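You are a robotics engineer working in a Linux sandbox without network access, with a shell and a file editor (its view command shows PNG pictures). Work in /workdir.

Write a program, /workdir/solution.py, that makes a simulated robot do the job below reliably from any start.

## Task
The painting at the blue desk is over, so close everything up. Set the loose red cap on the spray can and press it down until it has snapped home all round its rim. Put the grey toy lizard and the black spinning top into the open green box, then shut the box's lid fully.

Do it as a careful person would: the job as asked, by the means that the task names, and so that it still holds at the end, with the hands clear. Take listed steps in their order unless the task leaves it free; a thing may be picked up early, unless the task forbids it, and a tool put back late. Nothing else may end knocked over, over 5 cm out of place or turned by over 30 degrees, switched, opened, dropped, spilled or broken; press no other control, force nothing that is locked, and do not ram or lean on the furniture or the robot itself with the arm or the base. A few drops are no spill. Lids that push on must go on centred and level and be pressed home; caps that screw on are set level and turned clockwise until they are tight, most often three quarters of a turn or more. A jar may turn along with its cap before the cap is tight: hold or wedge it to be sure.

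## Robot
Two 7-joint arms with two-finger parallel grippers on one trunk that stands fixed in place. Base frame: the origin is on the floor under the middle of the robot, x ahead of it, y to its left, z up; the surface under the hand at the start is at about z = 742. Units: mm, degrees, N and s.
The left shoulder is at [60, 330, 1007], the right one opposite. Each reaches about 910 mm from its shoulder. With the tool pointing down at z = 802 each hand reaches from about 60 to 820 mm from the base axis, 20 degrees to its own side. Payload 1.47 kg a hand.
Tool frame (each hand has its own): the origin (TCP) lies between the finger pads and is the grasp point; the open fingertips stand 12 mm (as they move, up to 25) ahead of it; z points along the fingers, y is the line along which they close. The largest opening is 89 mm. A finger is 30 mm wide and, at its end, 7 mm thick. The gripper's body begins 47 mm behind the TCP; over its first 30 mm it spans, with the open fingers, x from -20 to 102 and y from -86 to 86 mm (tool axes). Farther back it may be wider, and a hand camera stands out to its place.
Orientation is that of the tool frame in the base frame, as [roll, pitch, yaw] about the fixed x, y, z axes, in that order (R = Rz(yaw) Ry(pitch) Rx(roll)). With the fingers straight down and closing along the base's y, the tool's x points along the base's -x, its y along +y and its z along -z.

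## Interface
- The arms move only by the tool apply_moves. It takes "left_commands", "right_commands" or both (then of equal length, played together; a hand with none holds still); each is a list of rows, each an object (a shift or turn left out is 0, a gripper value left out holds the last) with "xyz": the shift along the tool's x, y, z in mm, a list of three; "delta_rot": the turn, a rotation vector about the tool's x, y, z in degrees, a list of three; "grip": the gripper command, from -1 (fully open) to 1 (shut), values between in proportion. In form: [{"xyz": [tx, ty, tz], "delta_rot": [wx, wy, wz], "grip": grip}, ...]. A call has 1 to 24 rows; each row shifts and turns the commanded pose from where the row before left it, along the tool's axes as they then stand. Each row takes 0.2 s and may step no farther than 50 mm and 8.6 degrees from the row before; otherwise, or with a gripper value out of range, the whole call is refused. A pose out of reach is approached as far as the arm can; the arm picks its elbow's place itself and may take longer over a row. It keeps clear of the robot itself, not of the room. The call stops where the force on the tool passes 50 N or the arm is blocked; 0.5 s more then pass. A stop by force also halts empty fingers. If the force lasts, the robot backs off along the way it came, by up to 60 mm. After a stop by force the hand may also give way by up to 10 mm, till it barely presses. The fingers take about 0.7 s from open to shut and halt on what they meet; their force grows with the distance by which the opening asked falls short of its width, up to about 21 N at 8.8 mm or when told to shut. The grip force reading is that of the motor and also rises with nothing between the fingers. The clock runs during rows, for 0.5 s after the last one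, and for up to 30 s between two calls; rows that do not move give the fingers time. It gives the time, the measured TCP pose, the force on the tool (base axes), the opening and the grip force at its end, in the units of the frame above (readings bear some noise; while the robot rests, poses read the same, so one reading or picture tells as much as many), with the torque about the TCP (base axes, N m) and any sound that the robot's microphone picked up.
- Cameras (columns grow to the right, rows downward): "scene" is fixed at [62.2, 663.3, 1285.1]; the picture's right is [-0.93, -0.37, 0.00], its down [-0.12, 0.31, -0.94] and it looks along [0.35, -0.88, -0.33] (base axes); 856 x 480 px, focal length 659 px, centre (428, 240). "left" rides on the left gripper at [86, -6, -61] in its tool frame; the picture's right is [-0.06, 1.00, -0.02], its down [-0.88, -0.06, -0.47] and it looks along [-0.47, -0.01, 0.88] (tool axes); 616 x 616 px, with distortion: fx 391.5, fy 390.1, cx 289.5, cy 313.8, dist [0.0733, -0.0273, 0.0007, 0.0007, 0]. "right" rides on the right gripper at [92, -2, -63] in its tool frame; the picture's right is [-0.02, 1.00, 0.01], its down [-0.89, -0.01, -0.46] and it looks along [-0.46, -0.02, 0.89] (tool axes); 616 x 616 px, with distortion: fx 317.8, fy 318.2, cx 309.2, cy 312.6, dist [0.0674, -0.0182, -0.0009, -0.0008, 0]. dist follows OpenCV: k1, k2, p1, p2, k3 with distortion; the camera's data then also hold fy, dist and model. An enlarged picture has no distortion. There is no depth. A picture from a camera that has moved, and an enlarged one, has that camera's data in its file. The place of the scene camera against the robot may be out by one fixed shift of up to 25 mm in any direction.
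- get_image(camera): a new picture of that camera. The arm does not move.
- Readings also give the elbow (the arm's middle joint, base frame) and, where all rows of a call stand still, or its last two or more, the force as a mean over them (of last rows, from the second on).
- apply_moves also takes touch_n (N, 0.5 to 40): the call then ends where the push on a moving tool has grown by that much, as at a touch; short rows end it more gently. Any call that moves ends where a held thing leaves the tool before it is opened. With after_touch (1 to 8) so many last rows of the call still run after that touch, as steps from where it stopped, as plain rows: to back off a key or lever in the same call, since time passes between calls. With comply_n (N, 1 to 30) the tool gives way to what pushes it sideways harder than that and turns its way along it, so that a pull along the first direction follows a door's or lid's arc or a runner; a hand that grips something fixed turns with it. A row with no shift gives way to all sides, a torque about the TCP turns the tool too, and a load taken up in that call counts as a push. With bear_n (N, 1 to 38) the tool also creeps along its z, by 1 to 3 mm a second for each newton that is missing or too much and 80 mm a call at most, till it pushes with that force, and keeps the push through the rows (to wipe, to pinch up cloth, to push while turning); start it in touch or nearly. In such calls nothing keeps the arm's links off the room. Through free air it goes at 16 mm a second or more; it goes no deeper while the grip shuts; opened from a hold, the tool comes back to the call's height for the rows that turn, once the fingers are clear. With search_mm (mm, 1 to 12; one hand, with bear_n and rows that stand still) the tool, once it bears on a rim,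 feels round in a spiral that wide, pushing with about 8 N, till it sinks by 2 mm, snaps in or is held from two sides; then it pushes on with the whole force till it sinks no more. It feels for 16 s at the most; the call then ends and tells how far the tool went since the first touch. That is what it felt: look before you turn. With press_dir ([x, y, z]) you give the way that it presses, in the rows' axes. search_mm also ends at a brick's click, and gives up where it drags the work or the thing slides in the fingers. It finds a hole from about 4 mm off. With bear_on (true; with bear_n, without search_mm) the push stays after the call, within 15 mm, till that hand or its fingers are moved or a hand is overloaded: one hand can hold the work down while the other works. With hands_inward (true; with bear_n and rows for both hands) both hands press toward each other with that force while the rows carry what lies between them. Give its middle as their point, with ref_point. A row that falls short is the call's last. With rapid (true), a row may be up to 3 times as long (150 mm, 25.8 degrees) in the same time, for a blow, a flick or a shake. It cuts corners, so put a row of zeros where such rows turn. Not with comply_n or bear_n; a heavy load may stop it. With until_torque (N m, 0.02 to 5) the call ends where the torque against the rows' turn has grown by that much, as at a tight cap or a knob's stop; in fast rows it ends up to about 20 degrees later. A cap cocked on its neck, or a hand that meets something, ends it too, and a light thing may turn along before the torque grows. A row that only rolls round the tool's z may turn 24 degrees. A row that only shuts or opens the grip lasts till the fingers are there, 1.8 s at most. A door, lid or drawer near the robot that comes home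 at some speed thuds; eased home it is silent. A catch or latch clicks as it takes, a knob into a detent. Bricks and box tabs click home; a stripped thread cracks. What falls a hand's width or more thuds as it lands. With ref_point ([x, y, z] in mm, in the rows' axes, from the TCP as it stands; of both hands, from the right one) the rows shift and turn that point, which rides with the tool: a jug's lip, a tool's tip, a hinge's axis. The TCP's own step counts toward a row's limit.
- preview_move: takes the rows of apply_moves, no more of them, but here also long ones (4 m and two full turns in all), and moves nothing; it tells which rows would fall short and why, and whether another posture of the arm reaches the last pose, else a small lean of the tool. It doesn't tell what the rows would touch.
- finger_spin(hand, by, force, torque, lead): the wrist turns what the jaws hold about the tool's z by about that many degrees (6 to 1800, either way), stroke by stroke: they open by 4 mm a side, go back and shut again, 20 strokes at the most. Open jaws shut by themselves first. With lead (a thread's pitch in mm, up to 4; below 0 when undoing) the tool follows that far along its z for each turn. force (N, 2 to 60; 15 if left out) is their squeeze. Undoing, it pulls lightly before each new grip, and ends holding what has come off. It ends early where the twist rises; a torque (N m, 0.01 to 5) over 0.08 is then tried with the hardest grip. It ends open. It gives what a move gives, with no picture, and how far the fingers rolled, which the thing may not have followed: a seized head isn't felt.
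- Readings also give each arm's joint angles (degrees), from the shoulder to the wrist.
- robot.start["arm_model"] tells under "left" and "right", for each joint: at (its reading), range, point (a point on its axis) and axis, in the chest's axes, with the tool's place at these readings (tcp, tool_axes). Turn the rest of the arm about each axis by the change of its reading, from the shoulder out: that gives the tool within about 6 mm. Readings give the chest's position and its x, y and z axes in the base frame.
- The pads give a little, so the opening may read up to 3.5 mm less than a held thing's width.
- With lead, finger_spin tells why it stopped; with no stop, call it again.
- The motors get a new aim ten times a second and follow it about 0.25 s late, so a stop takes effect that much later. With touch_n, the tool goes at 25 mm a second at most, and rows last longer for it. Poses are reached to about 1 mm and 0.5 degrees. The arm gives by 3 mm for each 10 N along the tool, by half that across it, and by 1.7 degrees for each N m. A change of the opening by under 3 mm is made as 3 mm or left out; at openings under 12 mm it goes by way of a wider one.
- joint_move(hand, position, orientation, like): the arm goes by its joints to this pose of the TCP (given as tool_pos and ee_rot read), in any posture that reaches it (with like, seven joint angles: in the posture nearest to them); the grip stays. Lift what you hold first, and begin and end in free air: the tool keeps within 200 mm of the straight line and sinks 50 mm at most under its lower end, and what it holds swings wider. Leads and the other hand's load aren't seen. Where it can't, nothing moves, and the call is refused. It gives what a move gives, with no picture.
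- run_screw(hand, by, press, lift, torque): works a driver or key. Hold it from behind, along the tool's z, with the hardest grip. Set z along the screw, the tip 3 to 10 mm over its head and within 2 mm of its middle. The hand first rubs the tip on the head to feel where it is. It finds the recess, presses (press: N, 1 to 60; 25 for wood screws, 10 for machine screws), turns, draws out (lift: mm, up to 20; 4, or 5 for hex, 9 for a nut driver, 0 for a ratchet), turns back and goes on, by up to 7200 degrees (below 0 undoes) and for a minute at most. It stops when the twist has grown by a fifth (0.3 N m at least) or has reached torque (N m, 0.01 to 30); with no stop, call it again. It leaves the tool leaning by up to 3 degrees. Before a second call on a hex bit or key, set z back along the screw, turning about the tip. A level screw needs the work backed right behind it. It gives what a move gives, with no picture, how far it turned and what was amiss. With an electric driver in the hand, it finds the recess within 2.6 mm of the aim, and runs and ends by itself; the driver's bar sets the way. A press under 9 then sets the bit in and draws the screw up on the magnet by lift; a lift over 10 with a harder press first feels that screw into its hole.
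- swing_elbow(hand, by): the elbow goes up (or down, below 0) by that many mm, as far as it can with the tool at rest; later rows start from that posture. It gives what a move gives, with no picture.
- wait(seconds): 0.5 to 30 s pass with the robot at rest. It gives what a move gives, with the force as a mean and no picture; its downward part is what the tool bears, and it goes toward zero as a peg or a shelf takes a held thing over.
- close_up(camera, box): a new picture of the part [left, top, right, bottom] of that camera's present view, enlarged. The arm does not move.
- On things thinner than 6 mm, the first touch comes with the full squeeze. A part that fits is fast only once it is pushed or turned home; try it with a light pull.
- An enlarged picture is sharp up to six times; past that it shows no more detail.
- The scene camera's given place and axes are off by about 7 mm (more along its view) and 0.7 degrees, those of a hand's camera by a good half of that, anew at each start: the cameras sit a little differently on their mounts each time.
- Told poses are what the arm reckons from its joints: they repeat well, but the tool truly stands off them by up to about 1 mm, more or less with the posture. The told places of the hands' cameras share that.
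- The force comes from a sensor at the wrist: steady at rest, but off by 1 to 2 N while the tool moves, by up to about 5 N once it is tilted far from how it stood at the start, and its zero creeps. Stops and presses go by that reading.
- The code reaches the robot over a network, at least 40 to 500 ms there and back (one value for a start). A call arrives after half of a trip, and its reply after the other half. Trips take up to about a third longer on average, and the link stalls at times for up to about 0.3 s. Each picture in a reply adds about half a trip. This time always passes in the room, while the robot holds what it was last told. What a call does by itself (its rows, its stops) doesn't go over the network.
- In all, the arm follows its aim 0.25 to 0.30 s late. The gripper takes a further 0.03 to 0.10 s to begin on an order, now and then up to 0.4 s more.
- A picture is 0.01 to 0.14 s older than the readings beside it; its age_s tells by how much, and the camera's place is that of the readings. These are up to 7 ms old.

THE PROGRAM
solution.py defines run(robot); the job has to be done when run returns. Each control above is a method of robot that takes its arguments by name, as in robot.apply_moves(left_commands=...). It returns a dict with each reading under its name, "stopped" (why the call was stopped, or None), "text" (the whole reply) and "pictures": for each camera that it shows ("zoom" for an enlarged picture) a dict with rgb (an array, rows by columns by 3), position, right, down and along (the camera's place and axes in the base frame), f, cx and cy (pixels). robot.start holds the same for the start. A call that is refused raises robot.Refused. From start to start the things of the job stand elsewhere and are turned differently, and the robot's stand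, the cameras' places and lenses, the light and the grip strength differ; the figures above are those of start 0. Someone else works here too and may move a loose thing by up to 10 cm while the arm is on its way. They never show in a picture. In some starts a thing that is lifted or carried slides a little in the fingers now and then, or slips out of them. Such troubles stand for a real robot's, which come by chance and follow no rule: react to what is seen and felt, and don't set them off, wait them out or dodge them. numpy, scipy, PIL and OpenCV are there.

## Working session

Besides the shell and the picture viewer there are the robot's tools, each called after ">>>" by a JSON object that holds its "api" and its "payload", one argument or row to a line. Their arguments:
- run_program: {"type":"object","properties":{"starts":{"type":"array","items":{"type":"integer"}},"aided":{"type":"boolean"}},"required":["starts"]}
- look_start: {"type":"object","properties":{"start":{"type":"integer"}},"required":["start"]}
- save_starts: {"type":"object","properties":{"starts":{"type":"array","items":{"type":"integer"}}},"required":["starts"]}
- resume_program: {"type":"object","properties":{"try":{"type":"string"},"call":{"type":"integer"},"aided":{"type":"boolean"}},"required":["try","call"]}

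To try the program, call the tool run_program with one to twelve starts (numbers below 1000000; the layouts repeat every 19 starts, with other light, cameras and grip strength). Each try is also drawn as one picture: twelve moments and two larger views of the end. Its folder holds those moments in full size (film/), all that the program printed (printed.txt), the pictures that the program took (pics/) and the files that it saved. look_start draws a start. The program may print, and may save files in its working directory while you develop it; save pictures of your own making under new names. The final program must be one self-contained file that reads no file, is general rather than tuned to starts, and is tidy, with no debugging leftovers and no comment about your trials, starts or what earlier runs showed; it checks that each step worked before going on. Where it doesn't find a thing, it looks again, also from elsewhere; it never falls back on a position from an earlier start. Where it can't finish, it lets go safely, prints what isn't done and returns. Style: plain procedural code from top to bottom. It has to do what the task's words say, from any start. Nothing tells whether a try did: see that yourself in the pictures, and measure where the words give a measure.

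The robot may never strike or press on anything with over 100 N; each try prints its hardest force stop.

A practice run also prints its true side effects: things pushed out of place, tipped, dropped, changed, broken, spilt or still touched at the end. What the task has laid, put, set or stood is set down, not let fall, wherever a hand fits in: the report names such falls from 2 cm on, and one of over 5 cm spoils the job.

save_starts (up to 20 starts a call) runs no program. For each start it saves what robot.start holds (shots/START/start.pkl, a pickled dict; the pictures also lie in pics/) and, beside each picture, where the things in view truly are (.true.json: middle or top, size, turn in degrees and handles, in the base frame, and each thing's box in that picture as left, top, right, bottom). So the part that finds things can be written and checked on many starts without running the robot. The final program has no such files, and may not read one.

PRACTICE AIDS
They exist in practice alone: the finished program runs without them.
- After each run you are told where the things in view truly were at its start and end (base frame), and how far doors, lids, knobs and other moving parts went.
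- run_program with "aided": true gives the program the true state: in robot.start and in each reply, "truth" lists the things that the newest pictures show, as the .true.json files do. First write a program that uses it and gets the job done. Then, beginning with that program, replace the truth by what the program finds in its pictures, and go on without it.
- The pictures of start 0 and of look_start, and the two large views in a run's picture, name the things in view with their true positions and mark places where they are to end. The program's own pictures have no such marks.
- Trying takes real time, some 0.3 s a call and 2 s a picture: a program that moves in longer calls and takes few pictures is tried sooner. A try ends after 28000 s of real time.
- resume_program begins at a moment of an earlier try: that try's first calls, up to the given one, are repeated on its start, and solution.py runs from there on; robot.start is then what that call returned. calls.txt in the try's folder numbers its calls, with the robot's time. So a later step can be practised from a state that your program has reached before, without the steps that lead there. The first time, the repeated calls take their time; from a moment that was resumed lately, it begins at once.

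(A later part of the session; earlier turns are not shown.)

View /workdir/v/a.png

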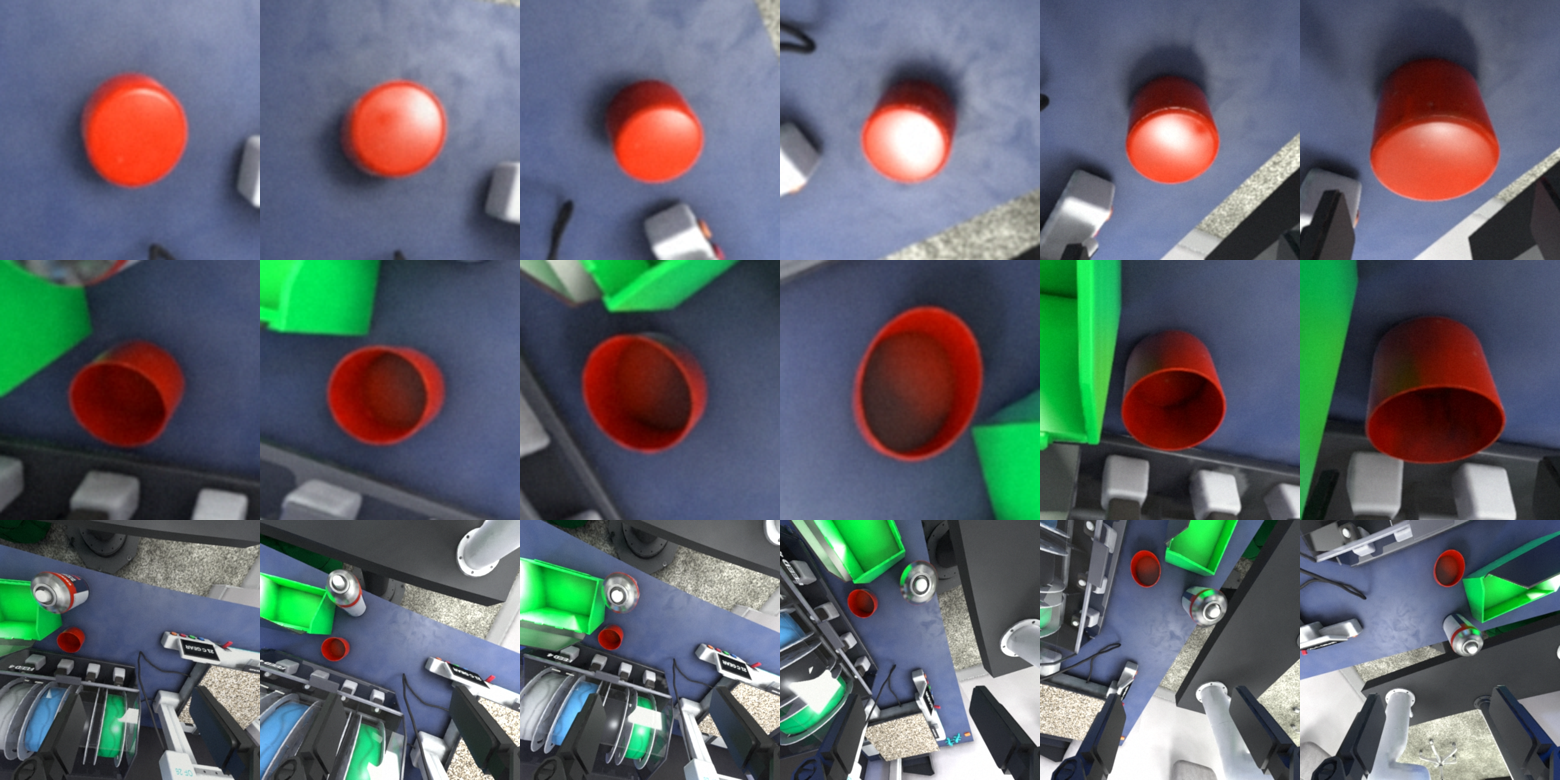

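```bash
cd /workdir; cat build.sh; wc -l src/*.py; cat src/a_head.py src/b_motion.py
```

```text
cd /workdir/src; cat a_head.py b_motion.py c_camera.py c_shapes.py c_things.py d_hands.py e_task.py "$@" > ../solution.py; python -m py_compile ../solution.py; wc -l ../solution.py
   30 src/a_head.py
  159 src/b_motion.py
  123 src/c_camera.py
   73 src/c_shapes.py
  180 src/c_things.py
    7 src/c_truth.py
  142 src/d_hands.py
  165 src/d_task0.py
  245 src/e_task.py
   70 src/z_dbg.py
 1194 total
"""Cap the spray can, put the grey lizard and the spinning top into the green box, and shut it.

The left hand does the cap, the right hand the toys and the box's lid. Things are found by
fitting simple models to pictures of the hand cameras. Units: mm, degrees, N; base frame.
"""
from itertools import product
from types import SimpleNamespace

import cv2
import numpy as np
from scipy import ndimage
from scipy.spatial import cKDTree
from scipy.spatial.transform import Rotation

UP = np.array([0.0, 0.0, 1.0])
FINGERS_DOWN = np.diag([-1.0, 1.0, -1.0])
FULL_OPENING = 88.7
SHOULDER = {'left': np.array([60.0, 330.0, 1007.0]), 'right': np.array([60.0, -330.0, 1007.0])}
ARM_LENGTH, WRIST_TO_TCP = 718, 247
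RED, GREEN, BLUE = range(3)
LOWEST_YAW = -60.0  # where a wrist's one turn of travel begins
ROUGH_DESK = 742.0  # only seeds the first search, which measures the desk's height
TOY_AREA = (190, -720), (880, -60)  # the part of the desk that the right hand reaches
PLAY = {'cap': 12, 'lizard': 8, 'top': 12}  # by how much the fingers open wider than the thing
ATTEMPTS = 7


class Trouble(Exception):
    """A step cannot go on as planned."""


# ---------------------------------------------------------------- moving the hands
# A pose is [x, y, z, lean_x, lean_y, yaw]: fingers down, turned by yaw, then leant over by a
# level rotation vector. At yaw 0 the hand's camera is on the robot's side and looks ahead.

def heading(yaw):
    return np.array([np.cos(np.radians(yaw)), np.sin(np.radians(yaw)), 0.0])


def bearing(way):
    return np.degrees(np.arctan2(way[1], way[0]))


def pose_at(place, yaw, pitch=0.0, roll=0.0, turn=0.0):
    """The fingers lean ahead by pitch and to the left by roll, and are turned on by turn."""
    lean = roll * heading(yaw) + pitch * heading(yaw - 90)
    return np.r_[place, lean[:2], yaw + turn]


def shifted(pose, shift):
    return np.r_[pose[:3] + shift, pose[3:]]


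def at_height(pose, z):
    return np.r_[pose[:2], z, pose[3:]]


def axes_of(pose):
    lean = Rotation.from_rotvec([pose[3], pose[4], 0], degrees=True)
    return (lean * Rotation.from_euler('z', pose[5], degrees=True)).as_matrix() @ FINGERS_DOWN


def present(job, hand):
    """The hand's measured pose."""
    axes = Rotation.from_euler('xyz', job.read[hand + '_ee_rot'], degrees=True).as_matrix()
    hinge = np.cross(-UP, axes[:, 2])
    sine = np.linalg.norm(hinge) + 1e-12
    lean = hinge / sine * np.arctan2(sine, -axes[2, 2])
    ahead = -Rotation.from_rotvec(-lean).apply(axes[:, 0])
    yaw = (np.degrees(np.arctan2(ahead[1], ahead[0])) - LOWEST_YAW) % 360 + LOWEST_YAW
    return np.r_[job.read[hand + '_tool_pos'], np.degrees(lean[:2]), yaw]


def note(job, reply):
    """Keep a reply's readings and sounds; give why the call stopped, if it did."""
    job.read.update(reply)
    job.heard += str(reply.get('heard') or '')
    return reply['stopped']


def play(job, hand, rows, **options):
    for first in range(0, len(rows), 24):
        stopped = note(job, job.robot.apply_moves(**{hand + '_commands': rows[first:first + 24]},
                                                  **options))
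        if stopped:
            return stopped
    return None


def rows_along(poses, step):
    rows = []
    for start, end in zip(poses, poses[1:]):
        way = end - start
        count = int(max(np.linalg.norm(way[:3]) / step, np.linalg.norm(way[3:]) / 8)) + 1
        line = np.linspace(start, end, count + 1)
        for here, there in zip(line, line[1:]):
            back = axes_of(here).T
            turn = Rotation.from_matrix(back @ axes_of(there)).as_rotvec(degrees=True)
            rows.append({'xyz': (back @ (there - here)[:3]).tolist(), 'delta_rot': turn.tolist()})
    return rows


def is_at(job, hand, pose, within):
    miss = present(job, hand) - pose
    return np.linalg.norm(miss[:3]) < within and np.linalg.norm(miss[3:]) < within / 2


def in_reach(hand, pose):
    """The pose, with the fingers leaning outward if the wrist cannot get that far."""
    arm = pose[:3] - WRIST_TO_TCP * axes_of(pose)[:, 2] - SHOULDER[hand]
    lean = np.degrees(max(np.linalg.norm(arm) - ARM_LENGTH, 0) / WRIST_TO_TCP)
    return pose + np.r_[0, 0, 0, lean * heading(bearing(arm) - 90)]


def move(job, hand, *poses, step=35, exact=False):
    """Go through free air by way of these poses."""
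    poses = [in_reach(hand, pose) for pose in poses]
    stopped = play(job, hand, rows_along([present(job, hand), *poses], step))
    for _ in range(2):
        if not stopped and not is_at(job, hand, poses[-1], 0.8 if exact else 5):
            stopped = play(job, hand, rows_along([present(job, hand), poses[-1]], step))
    if stopped or not is_at(job, hand, poses[-1], 8):
        raise Trouble(stopped or f'the {hand} hand cannot reach {np.round(poses[-1][:3])}')


def feel(job, hand, *poses, force=4, step=4):
    """Go slowly till something is touched; give the distance left to the last pose."""
    poses = [in_reach(hand, pose) for pose in poses]
    stopped = play(job, hand, rows_along([present(job, hand), *poses], step), touch_n=force)
    if stopped and 'left the tool' in stopped:
        raise Trouble(stopped)
    return np.linalg.norm((poses[-1] - present(job, hand))[:3])


def press(job, hand, force, sound):
    """From a touch, push straight down till the sound is heard or the force is met; ease off."""
    start, sent = present(job, hand), np.zeros(3)
    back = axes_of(start).T
    rest = job.read[hand + '_wrist_force'][2]
    heard = job.heard.count(sound)
    for _ in range(30):
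        was_heard = job.heard.count(sound) > heard
        shift = np.r_[(start - present(job, hand))[:2], -2.0]
        if play(job, hand, [{'xyz': (back @ shift).tolist()}, {}, {}]):
            return
        sent += shift
        push = job.read[hand + '_wrist_force'][2] - min(rest, 2)
        if was_heard or push > force or start[2] - present(job, hand)[2] > 14:
            break
    slack = (present(job, hand) - start)[:3] - sent
    play(job, hand, [{'xyz': (back @ slack / 4).tolist()}] * 4)


def grip(job, hand, opening, gently=False):
    """Drive the fingers to an opening; give the one that they reach."""
    now = job.read[hand + '_grip_width']
    count = int(abs(opening - now) / 3.2) if gently else 1
    widths = np.linspace(now, opening, max(count, 1) + 1)[1:]
    play(job, hand, [{'grip': float(np.clip(1 - 2 * w / FULL_OPENING, -1, 1))} for w in widths])
    return job.read[hand + '_grip_width']


def tip_reach(opening):
    """How far the fingertips stand ahead of the TCP: the fingers swing on 55 mm links."""
    return np.sqrt(55 ** 2 - (opening / 2 - 8.9) ** 2) - 30


def tuck_elbow(job, swivel=60):
    """Lean the right elbow inward, away from the sloping ceiling on that side."""
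    pose = present(job, 'right')
    line = pose[:3] - WRIST_TO_TCP * axes_of(pose)[:, 2] - SHOULDER['right']
    inward = np.cross(UP, line) / np.linalg.norm(line[:2])
    upward = np.cross(line, inward) / np.linalg.norm(line)
    elbow = job.read['right_elbow'] - SHOULDER['right']
    radius = np.hypot(elbow @ inward, elbow @ upward)
    rise = (radius * np.cos(np.radians(swivel)) - elbow @ upward) * upward[2]
    if elbow @ inward > 15 and abs(rise) > 25:
        note(job, job.robot.swing_elbow(hand='right', by=float(rise)))


def unwind(job, hand):
    """Turn a wrist that is wound to the wrong end of its travel nearly once round."""
    sign = 1 if hand == 'right' else -1
    if sign * job.read[hand + '_joint angles'][6] < -60:
        for _ in range(2):
            play(job, hand, [{'delta_rot': [0, 0, 10]}] * 15)
            if hand == 'right':
                tuck_elbow(job)
```

```bash
cd /workdir; cat src/d_hands.py src/e_task.py
```

```text
# ---------------------------------------------------------------- looking and handling

def look(job, hand):
    """A view from a hand's camera, once the arm has settled."""
    note(job, job.robot.wait(seconds=0.7))
    picture = job.robot.get_image(camera=hand)['pictures'][hand]
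    return view_of(picture, present(job, hand), job.mount[hand])


def survey(job, hand, poses):
    """Views from these poses, or from beside them in a later attempt, with open fingers."""
    aside = np.sin(-2 * job.attempt) * np.array([35, 0, 0, 0, 0, -12])
    views = []
    for pose in poses:
        move(job, hand, pose + aside)
        if not views:
            grip(job, hand, FULL_OPENING)
        views.append(look(job, hand))
    if hand == 'right':
        tuck_elbow(job)
    if not job.mount[hand].any():
        job.mount[hand] = find_mount(views)
    return [remount(view, job.mount[hand]) for view in views]


def found(name, thing, shares, least=0.45):
    """Accept what a search gives only if two views agree with it."""
    if np.sort(shares)[-2] < least:
        raise Trouble(f'the {name} is not found')
    return thing


def confirm(job, hand, name, thing):
    """A new view, which has to show the thing where it is thought to be."""
    view = look(job, hand)
    _, shares = fit_outline([view], OUTLINES[name], thing, [2, 2, 1, 0, 0, 1, 0], tries=8)
    if shares[0] < 0.3:
        raise Trouble(f'the {name} is not where it should be')
    return view


def aloft(job, pose):
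    """The pose lifted clear of the things, but under the ceiling that slopes down on the right."""
    return at_height(pose, np.clip(1245 + 0.72 * pose[1], job.desk + 140, job.desk + 290))


def hand_points(opening):
    """Points on the outside of a hand, in the tool's frame."""
    tip, half = tip_reach(opening), opening / 2
    side = np.array([(16, half + 8, tip - 5), (16, half + 15, tip - 40), (21, 52, -52), (21, 18, -49),
                     (8, 58.5 + 0.65 * half, tip - 78), (32, 50, -140), (56, 18, -90), (56, 18, -130)])
    points = np.r_[side, side * [-1, 1, 1], [(72, 20, -66), (110, 20, -58), (110, 20, -95)]]
    return np.r_[points, points * [1, -1, 1]]


def clearest(job, grasps, views=()):
    """Of grasps (pose, width, dislike), one that leaves room round the hand and has not failed.
    With views, room is only where one of them looks through onto the bare desk."""
    margins = np.concatenate([margin * AROUND[::6] for margin in (4, 10, 17)])
    bare = [bare_desk(view) for view in views]

    def cost(grasp):
        pose, width, dislike = grasp
        points = pose[:3] + hand_points(width + 10) @ axes_of(pose).T + margins[:, None]
        hidden = [seen_in(view, image, points) == 0 for view, image in zip(views, bare)]
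        x, y, z = relative(job.can, points).T
        taken = (np.hypot(x, y) < 0.55) & (z < CAN_HEIGHT)
        if job.box is not None:
            x, y, z = relative(job.box, points).T
            taken |= (np.abs(x) < 60) & (np.abs(y) < 82) & (z < np.where(x < 15, 110, 250))
        failed = sum(np.exp(-np.sum(((pose - other) / [8, 8, 8, 12, 12, 25]) ** 2))
                     for other in job.failed)
        return dislike + np.all(hidden, 0).sum() + 3 * taken.sum() + 100 * failed

    return min(grasps, key=cost)[:2]


def give_up_grasp(job, grasp, why):
    job.failed.append(grasp)
    raise Trouble(why)


def pick_up(job, hand, name, thing, views, grasp, width, spread):
    """Come down round a thing, looking again on the way, and take hold of it.
    Give the thing as the close views show it."""
    move(job, hand, aloft(job, grasp))
    if hand == 'right':
        tuck_elbow(job)
    grip(job, hand, width + PLAY[name])
    for height in (105, 45):
        if feel(job, hand, shifted(grasp, height * UP), step=8) > 6:
            give_up_grasp(job, grasp, f'the way down to the {name} is blocked')
        views = views + [confirm(job, hand, name, thing)]
        grasp_on_thing = relative(thing, grasp[:3])
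        mount = job.mount[hand] if name == 'cap' else None
        thing, _ = fit_outline(views, OUTLINES[name], thing, spread, mount, tries=12)
        grasp = np.r_[placed(thing, grasp_on_thing), grasp[3:]]
    move(job, hand, shifted(grasp, 40 * UP), exact=True)

    beyond = 5 if name == 'lizard' else 0  # it is so flat that the fingers feel for the desk
    if feel(job, hand, shifted(grasp, -beyond * UP), force=3, step=3) > beyond + 4.5:
        give_up_grasp(job, grasp, f'the fingers do not get round the {name}')
    if beyond:
        move(job, hand, shifted(present(job, hand), 2 * UP))
    confirm(job, hand, name, thing)

    job.held = grip(job, hand, width - 12, gently=True)
    if abs(job.held - width) > 4.5:
        grip(job, hand, width + PLAY[name], gently=True)
        give_up_grasp(job, grasp, f'the fingers have missed the {name}')
    job.trail = [present(job, hand)]
    return thing


def carry(job, hand, *poses, exact=False):
    """Move calmly with a thing in the hand, and remember the way."""
    for pose in poses:
        move(job, hand, pose, step=15, exact=exact)
        job.trail.append(pose)
        if not holds(job, hand):
            raise Trouble('the hand has lost its hold')


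def holds(job, hand):
    return bool(job.trail) and job.read[hand + '_grip_width'] > job.held - 6


def let_go(job, hand, play):
    job.trail = []
    grip(job, hand, job.held + play, gently=True)


def back_off(job, hand):
    """Put back what the hand still holds, by the way it came, and lift the hand clear."""
    if holds(job, hand):
        move(job, hand, *job.trail[:0:-1], shifted(job.trail[0], 30 * UP), step=15)
        feel(job, hand, job.trail[0], force=3)
        let_go(job, hand, 8)
    job.trail = []
    move(job, hand, aloft(job, present(job, hand)), step=20)


# ---------------------------------------------------------------- the cap

def pick_up_cap(job, views, cap):
    diameter = cap[6]
    place = cap[:3] + (CAP_HEIGHT * diameter - 30 + tip_reach(diameter)) * UP
    grasps = [(pose_at(place, yaw, pitch), diameter, abs(yaw - 10) / 15 + abs(pitch - 10) / 5)
              for yaw in range(-15, 166, 15) for pitch in (0, 10, 20)]
    cap = pick_up(job, 'left', 'cap', cap, views, *clearest(job, grasps, views),
                  [2, 2, 2, 0, 0, 0, 2])
    job.desk = cap[2]
    job.can, _ = fit_outline(views, can_outline, at_height(job.can, job.desk), [3, 3, 1, 0, 0, 0, 1])
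    return cap


def set_cap_on_can(job, cap):
    grasp = present(job, 'left')
    pitch, hang = grasp[3:5] @ heading(grasp[5] - 90)[:2], grasp[2] - cap[2]
    over = pose_at(placed(job.can, CAN_HEIGHT * UP) + (hang + 14) * UP, 20, pitch)
    beyond = shifted(over, (55 - 2.2 * pitch) * heading(20) + 26 * UP)  # to see past the cap
    carry(job, 'left', at_height(grasp, beyond[2]), beyond)
    views = [confirm(job, 'left', 'can', job.can)]
    carry(job, 'left', over)
    views.append(confirm(job, 'left', 'can', job.can))
    job.can, _ = fit_outline(views, can_outline, job.can, [3, 3, 0, 0, 0, 0, 0])

    hand = views[-1].pose
    held, shares = seek_outline(views[-1:], cap_outline, [upright(hand[:3] - hang * UP, 0, cap[6])],
                                lattice([-10] * 3, [10] * 3, 1), [2, 2, 2, 2, 2, 0, 0])
    if shares[0] < 0.25 or np.hypot(*held[3:5]) > 6:
        raise Trouble('the cap sits askew in the fingers')
    seated = shifted(hand, placed(job.can, CAN_SEAT * UP) - held[:3])
    carry(job, 'left', at_height(seated, hand[2]), exact=True)
    if feel(job, 'left', shifted(seated, -10 * UP), force=3, step=2.5) > 18:
        raise Trouble('the cap does not go down over the can')
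    press(job, 'left', 28, 'snap')
    let_go(job, 'left', 14)


def press_cap_home(job):
    """Press on the cap with shut fingers: in its middle, then round its rim."""
    cap = at_height(job.can, placed(job.can, CAN_SEAT * UP)[2])
    touch = pose_at(placed(cap, CAP_HEIGHT * UP) + tip_reach(0) * UP, 20)
    here = present(job, 'left')
    move(job, 'left', at_height(here, max(here[2], touch[2] + 20)), shifted(touch, 65 * UP))
    confirm(job, 'left', 'cap', cap)
    grip(job, 'left', 0)
    for offset in [np.zeros(3)] + [0.22 * cap[6] * heading(angle) for angle in (20, 110, 200, 290)]:
        above = shifted(touch, offset + 14 * UP)
        move(job, 'left', above)
        if not 3 < feel(job, 'left', shifted(above, -24 * UP), force=3, step=2) < 18:
            raise Trouble('the cap does not sit on the can')
        press(job, 'left', 36, 'snap')
        move(job, 'left', above)
    move(job, 'left', shifted(touch, 65 * UP))
    grip(job, 'left', FULL_OPENING)
    confirm(job, 'left', 'cap', cap)
    if 'snap' not in job.heard:
        raise Trouble('the cap has not snapped home')


def cap_the_can(job):
    poses = [pose_at([385, 160, 1075], 0), pose_at([455, 140, 1065], 10, -22)]
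    views = survey(job, 'left', poses + [pose_at([385, 90, 1075], yaw) for yaw in (10, 57, 104, 151)])
    places = lattice([200, -200, job.desk], [620, 400, job.desk + 145], [8, 8, 145])
    cap = found('cap', *search_cap(views, places, job.mount['left']))
    if cap[2] > job.desk + 100:
        job.can = shifted(cap, -CAN_SEAT * cap[6] * UP)
    else:
        places = lattice([200, -200, cap[2]], [620, 400, cap[2]], 3)
        job.can = found('can', *search_can(views, places, cap[6]))
        set_cap_on_can(job, pick_up_cap(job, views, cap))
    press_cap_home(job)


# ---------------------------------------------------------------- the toys and the box

def box_pose(job, ahead, left, height, pitch=0, roll=0, turn=27):
    """A pose counted from the middle of the box's foot, ahead toward its hinge."""
    yaw = job.box[5]
    place = job.box[:3] + ahead * heading(yaw) + left * heading(yaw + 90) + height * UP
    return pose_at(place, yaw, pitch, roll, turn)


def find_box(job):
    yaws = (149, 106, 63, 20) if job.box is None else (50,)
    poses = [pose_at([380, -170, 1055], yaw) for yaw in yaws]
    poses += [pose_at([380, -240, 1055], 15), pose_at([450, -220, 1045], 20, -22)]
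    views = survey(job, 'right', poses)
    places = lattice([230, -400, job.desk], [600, 100, job.desk], 10)
    job.box = found('box', *search_box(views, places, job.mount['right'] if job.box is None else None))


def look_at_box(job):
    move(job, 'right', box_pose(job, -45, 0, 285, 5), box_pose(job, -10, 0, 280, -15))
    grip(job, 'right', FULL_OPENING)
    return confirm(job, 'right', 'box', job.box)


def pick_up_lizard(job, views):
    """Take it by the ends of its legs, or where there is no room for that, by tail or head."""
    lizard = found('lizard', *search_lizard(views, *TOY_AREA, job.desk + 4))
    grasps = []
    for along, width, dislike in ((14, 40, 0), (-7, 40, 10), (24, 40, 15),
                                  (-28.5, 12, 20), (35, 15, 25), (-17, 40, 30)):
        place = at_height(placed(lizard, [along, 0, 0]), job.desk + tip_reach(width))
        for yaw in np.arange((lizard[5] + 20) % 180 - 20, 215, 180):
            pose = in_reach('right', pose_at(place, yaw))
            uneven = width * abs(axes_of(pose)[2, 1])  # one fingertip stands higher
            grasps.append((pose, width, dislike + abs(yaw - 105) / 20 + 8 * uneven ** 2))
    return pick_up(job, 'right', 'lizard', lizard, views, *clearest(job, grasps),
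                   [3, 3, 4, 8, 8, 3, 0.01])


def pick_up_top(job, views):
    """Take it across its disc, or by its foot if that is uppermost."""
    top = found('top', *search_top(views, *TOY_AREA, job.desk, fallen=job.attempt > 0))
    axis = -axes_of(top)[:, 2]
    width, middle = (22, placed(top, -37 * UP)) if axis[2] < -0.85 else (50, top[:3])
    place = middle + (tip_reach(width) - 8) * UP
    yaws = range(-15, 200, 15) if abs(axis[2]) > 0.85 else [(bearing(axis) - 5) % 180 + 5]
    grasps = [(pose_at(place, yaw, 10), width, abs(yaw - 70) / 10) for yaw in yaws]
    top = pick_up(job, 'right', 'top', top, views, *clearest(job, grasps), [3, 3, 3, 2, 2, 0, 0.01])
    return np.r_[placed(top, -12 * UP), top[3:]]


def put_in_box(job, toy, side):
    """Carry a toy low to the box, slip it in under the open lid, and set it down on that side."""
    grasp = present(job, 'right')
    behind, hang = (grasp - toy[:6])[:3] @ heading(grasp[5]), grasp[2] - job.desk
    if grasp[0] > job.box[0] + 90:
        lane = job.box[1] - 190, job.desk + 100  # over the free desk on the box's right
        carry(job, 'right', at_height(grasp, lane[1]), pose_at([grasp[0] - 75, *lane], 75, 10),
              pose_at([job.box[0] + 10, *lane], 40, 10))
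    else:
        carry(job, 'right', at_height(grasp, job.desk + 180))
    tuck_elbow(job)
    beside, before, entry, inside = (
        box_pose(job, ahead + 0.4 * behind, left, height, pitch + 0.2 * behind, 8.5 * side)
        for ahead, left, height, pitch in ((-28, -170, 180, 22), (-28, 7 * side, 180, 22),
                                           (-11, 7 * side, 120, 22),
                                           (-1, 15 * side, max(hang - 5, 41), 13.5)))
    carry(job, 'right', beside, before)
    confirm(job, 'right', 'box', job.box)
    try:
        feel(job, 'right', entry, inside)
        if present(job, 'right')[2] - hang > job.box[2] + 24:
            raise Trouble('the way into the box is blocked')
        let_go(job, 'right', 7)
    finally:
        move(job, 'right', entry, before, step=15)


def stow(job, pick_up_toy, side):
    find_box(job)
    covered = floor_covered(look_at_box(job), job.box)
    if job.attempt == 0 or covered < job.covered + 3:
        move(job, 'right', box_pose(job, -30, -100, 285))
        tuck_elbow(job)
        views = survey(job, 'right', [
            pose_at([400, -345, 995], 20, -15), pose_at([480, -340, 995], 5, 8),
            pose_at([610, -350, 995], 20, -15), pose_at([640, -335, 1010], 90, -22)])
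        put_in_box(job, pick_up_toy(job, views), side)
        covered = floor_covered(look_at_box(job), job.box)
        if covered < job.covered + 3:
            raise Trouble('the toy is not seen in the box')
    job.covered = covered


def shut_lid(job):
    """Draw the lid down with shut fingers, round its hinge, and press its front till it clicks."""
    find_box(job)
    scale = job.box[6]
    arc = [box_pose(job, 50 * scale + 17 - radius * np.cos(np.radians(angle)), 0,
                    122 * scale + 24 + radius * np.sin(np.radians(angle)))
           for angle, radius in zip(range(100, -1, -10), [92] * 9 + [100] * 2)]
    move(job, 'right', at_height(arc[0], job.desk + 295))
    grip(job, 'right', 0)
    if feel(job, 'right', arc[0]) > 15:
        raise Trouble('the fingers do not get behind the lid')
    above = box_pose(job, -40 * scale, 0, 140 * scale)
    move(job, 'right', *arc[1:], above, step=10)
    if not 5 < feel(job, 'right', shifted(above, -40 * UP), force=3, step=2) < 30:
        raise Trouble('the lid does not lie on the box')
    press(job, 'right', 36, 'click')
    move(job, 'right', above)
    view = look_at_box(job)
    opening = placed(job.box, lattice([-30, -50, 100], [20, 50, 100], 5))
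    if 'click' not in job.heard or seen_in(view, coloured(view, GREEN), opening).mean() > 0.5:
        raise Trouble('the lid has not clicked shut')


# ---------------------------------------------------------------- the job

def park_right_hand(job):
    unwind(job, 'right')
    unwind(job, 'left')
    tuck_elbow(job, 50)
    move(job, 'right', pose_at([310, -260, 1060], 20), pose_at([330, -400, 955], 40))
    tuck_elbow(job, 45)


def change_hands(job):
    move(job, 'left', at_height(present(job, 'left'), 1080), pose_at([330, 300, 1080], 30))
    move(job, 'right', pose_at([330, -280, 1045], 80))
    tuck_elbow(job, 65)


def went_well(job, step, *arguments):
    try:
        step(job, *arguments)
    except (Trouble, job.robot.Refused) as trouble:
        print(f'{step.__name__}: {trouble}')
        return False
    return True


def persist(job, hand, step, *arguments):
    """Attempt a step till it has worked, backing off after each trouble."""
    for attempt in range(ATTEMPTS):
        job.attempt = attempt
        if went_well(job, step, *arguments):
            return True
        if not (went_well(job, back_off, hand) or went_well(job, back_off, hand)):
            break
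    return False


def run(robot):
    job = SimpleNamespace(robot=robot, read=dict(robot.start), heard='', attempt=0,
                          mount={'left': np.zeros(6), 'right': np.zeros(6)},
                          desk=ROUGH_DESK, can=None, box=None, covered=0.0,
                          held=0.0, trail=[], failed=[])
    steps = [('parking the right hand', 'right', park_right_hand),
             ('capping the spray can', 'left', cap_the_can),
             ('parking the left hand', 'left', change_hands),
             ('putting the grey lizard into the box', 'right', stow, pick_up_lizard, 1),
             ('putting the spinning top into the box', 'right', stow, pick_up_top, -1),
             ('shutting the box', 'right', shut_lid)]
    for number, (_, *step) in enumerate(steps):
        if not persist(job, *step):
            print('Not done:', '; '.join(name for name, *_ in steps[number:]))
            return
    print('Done: the can is capped, both toys are in the box, and its lid is shut.')
```

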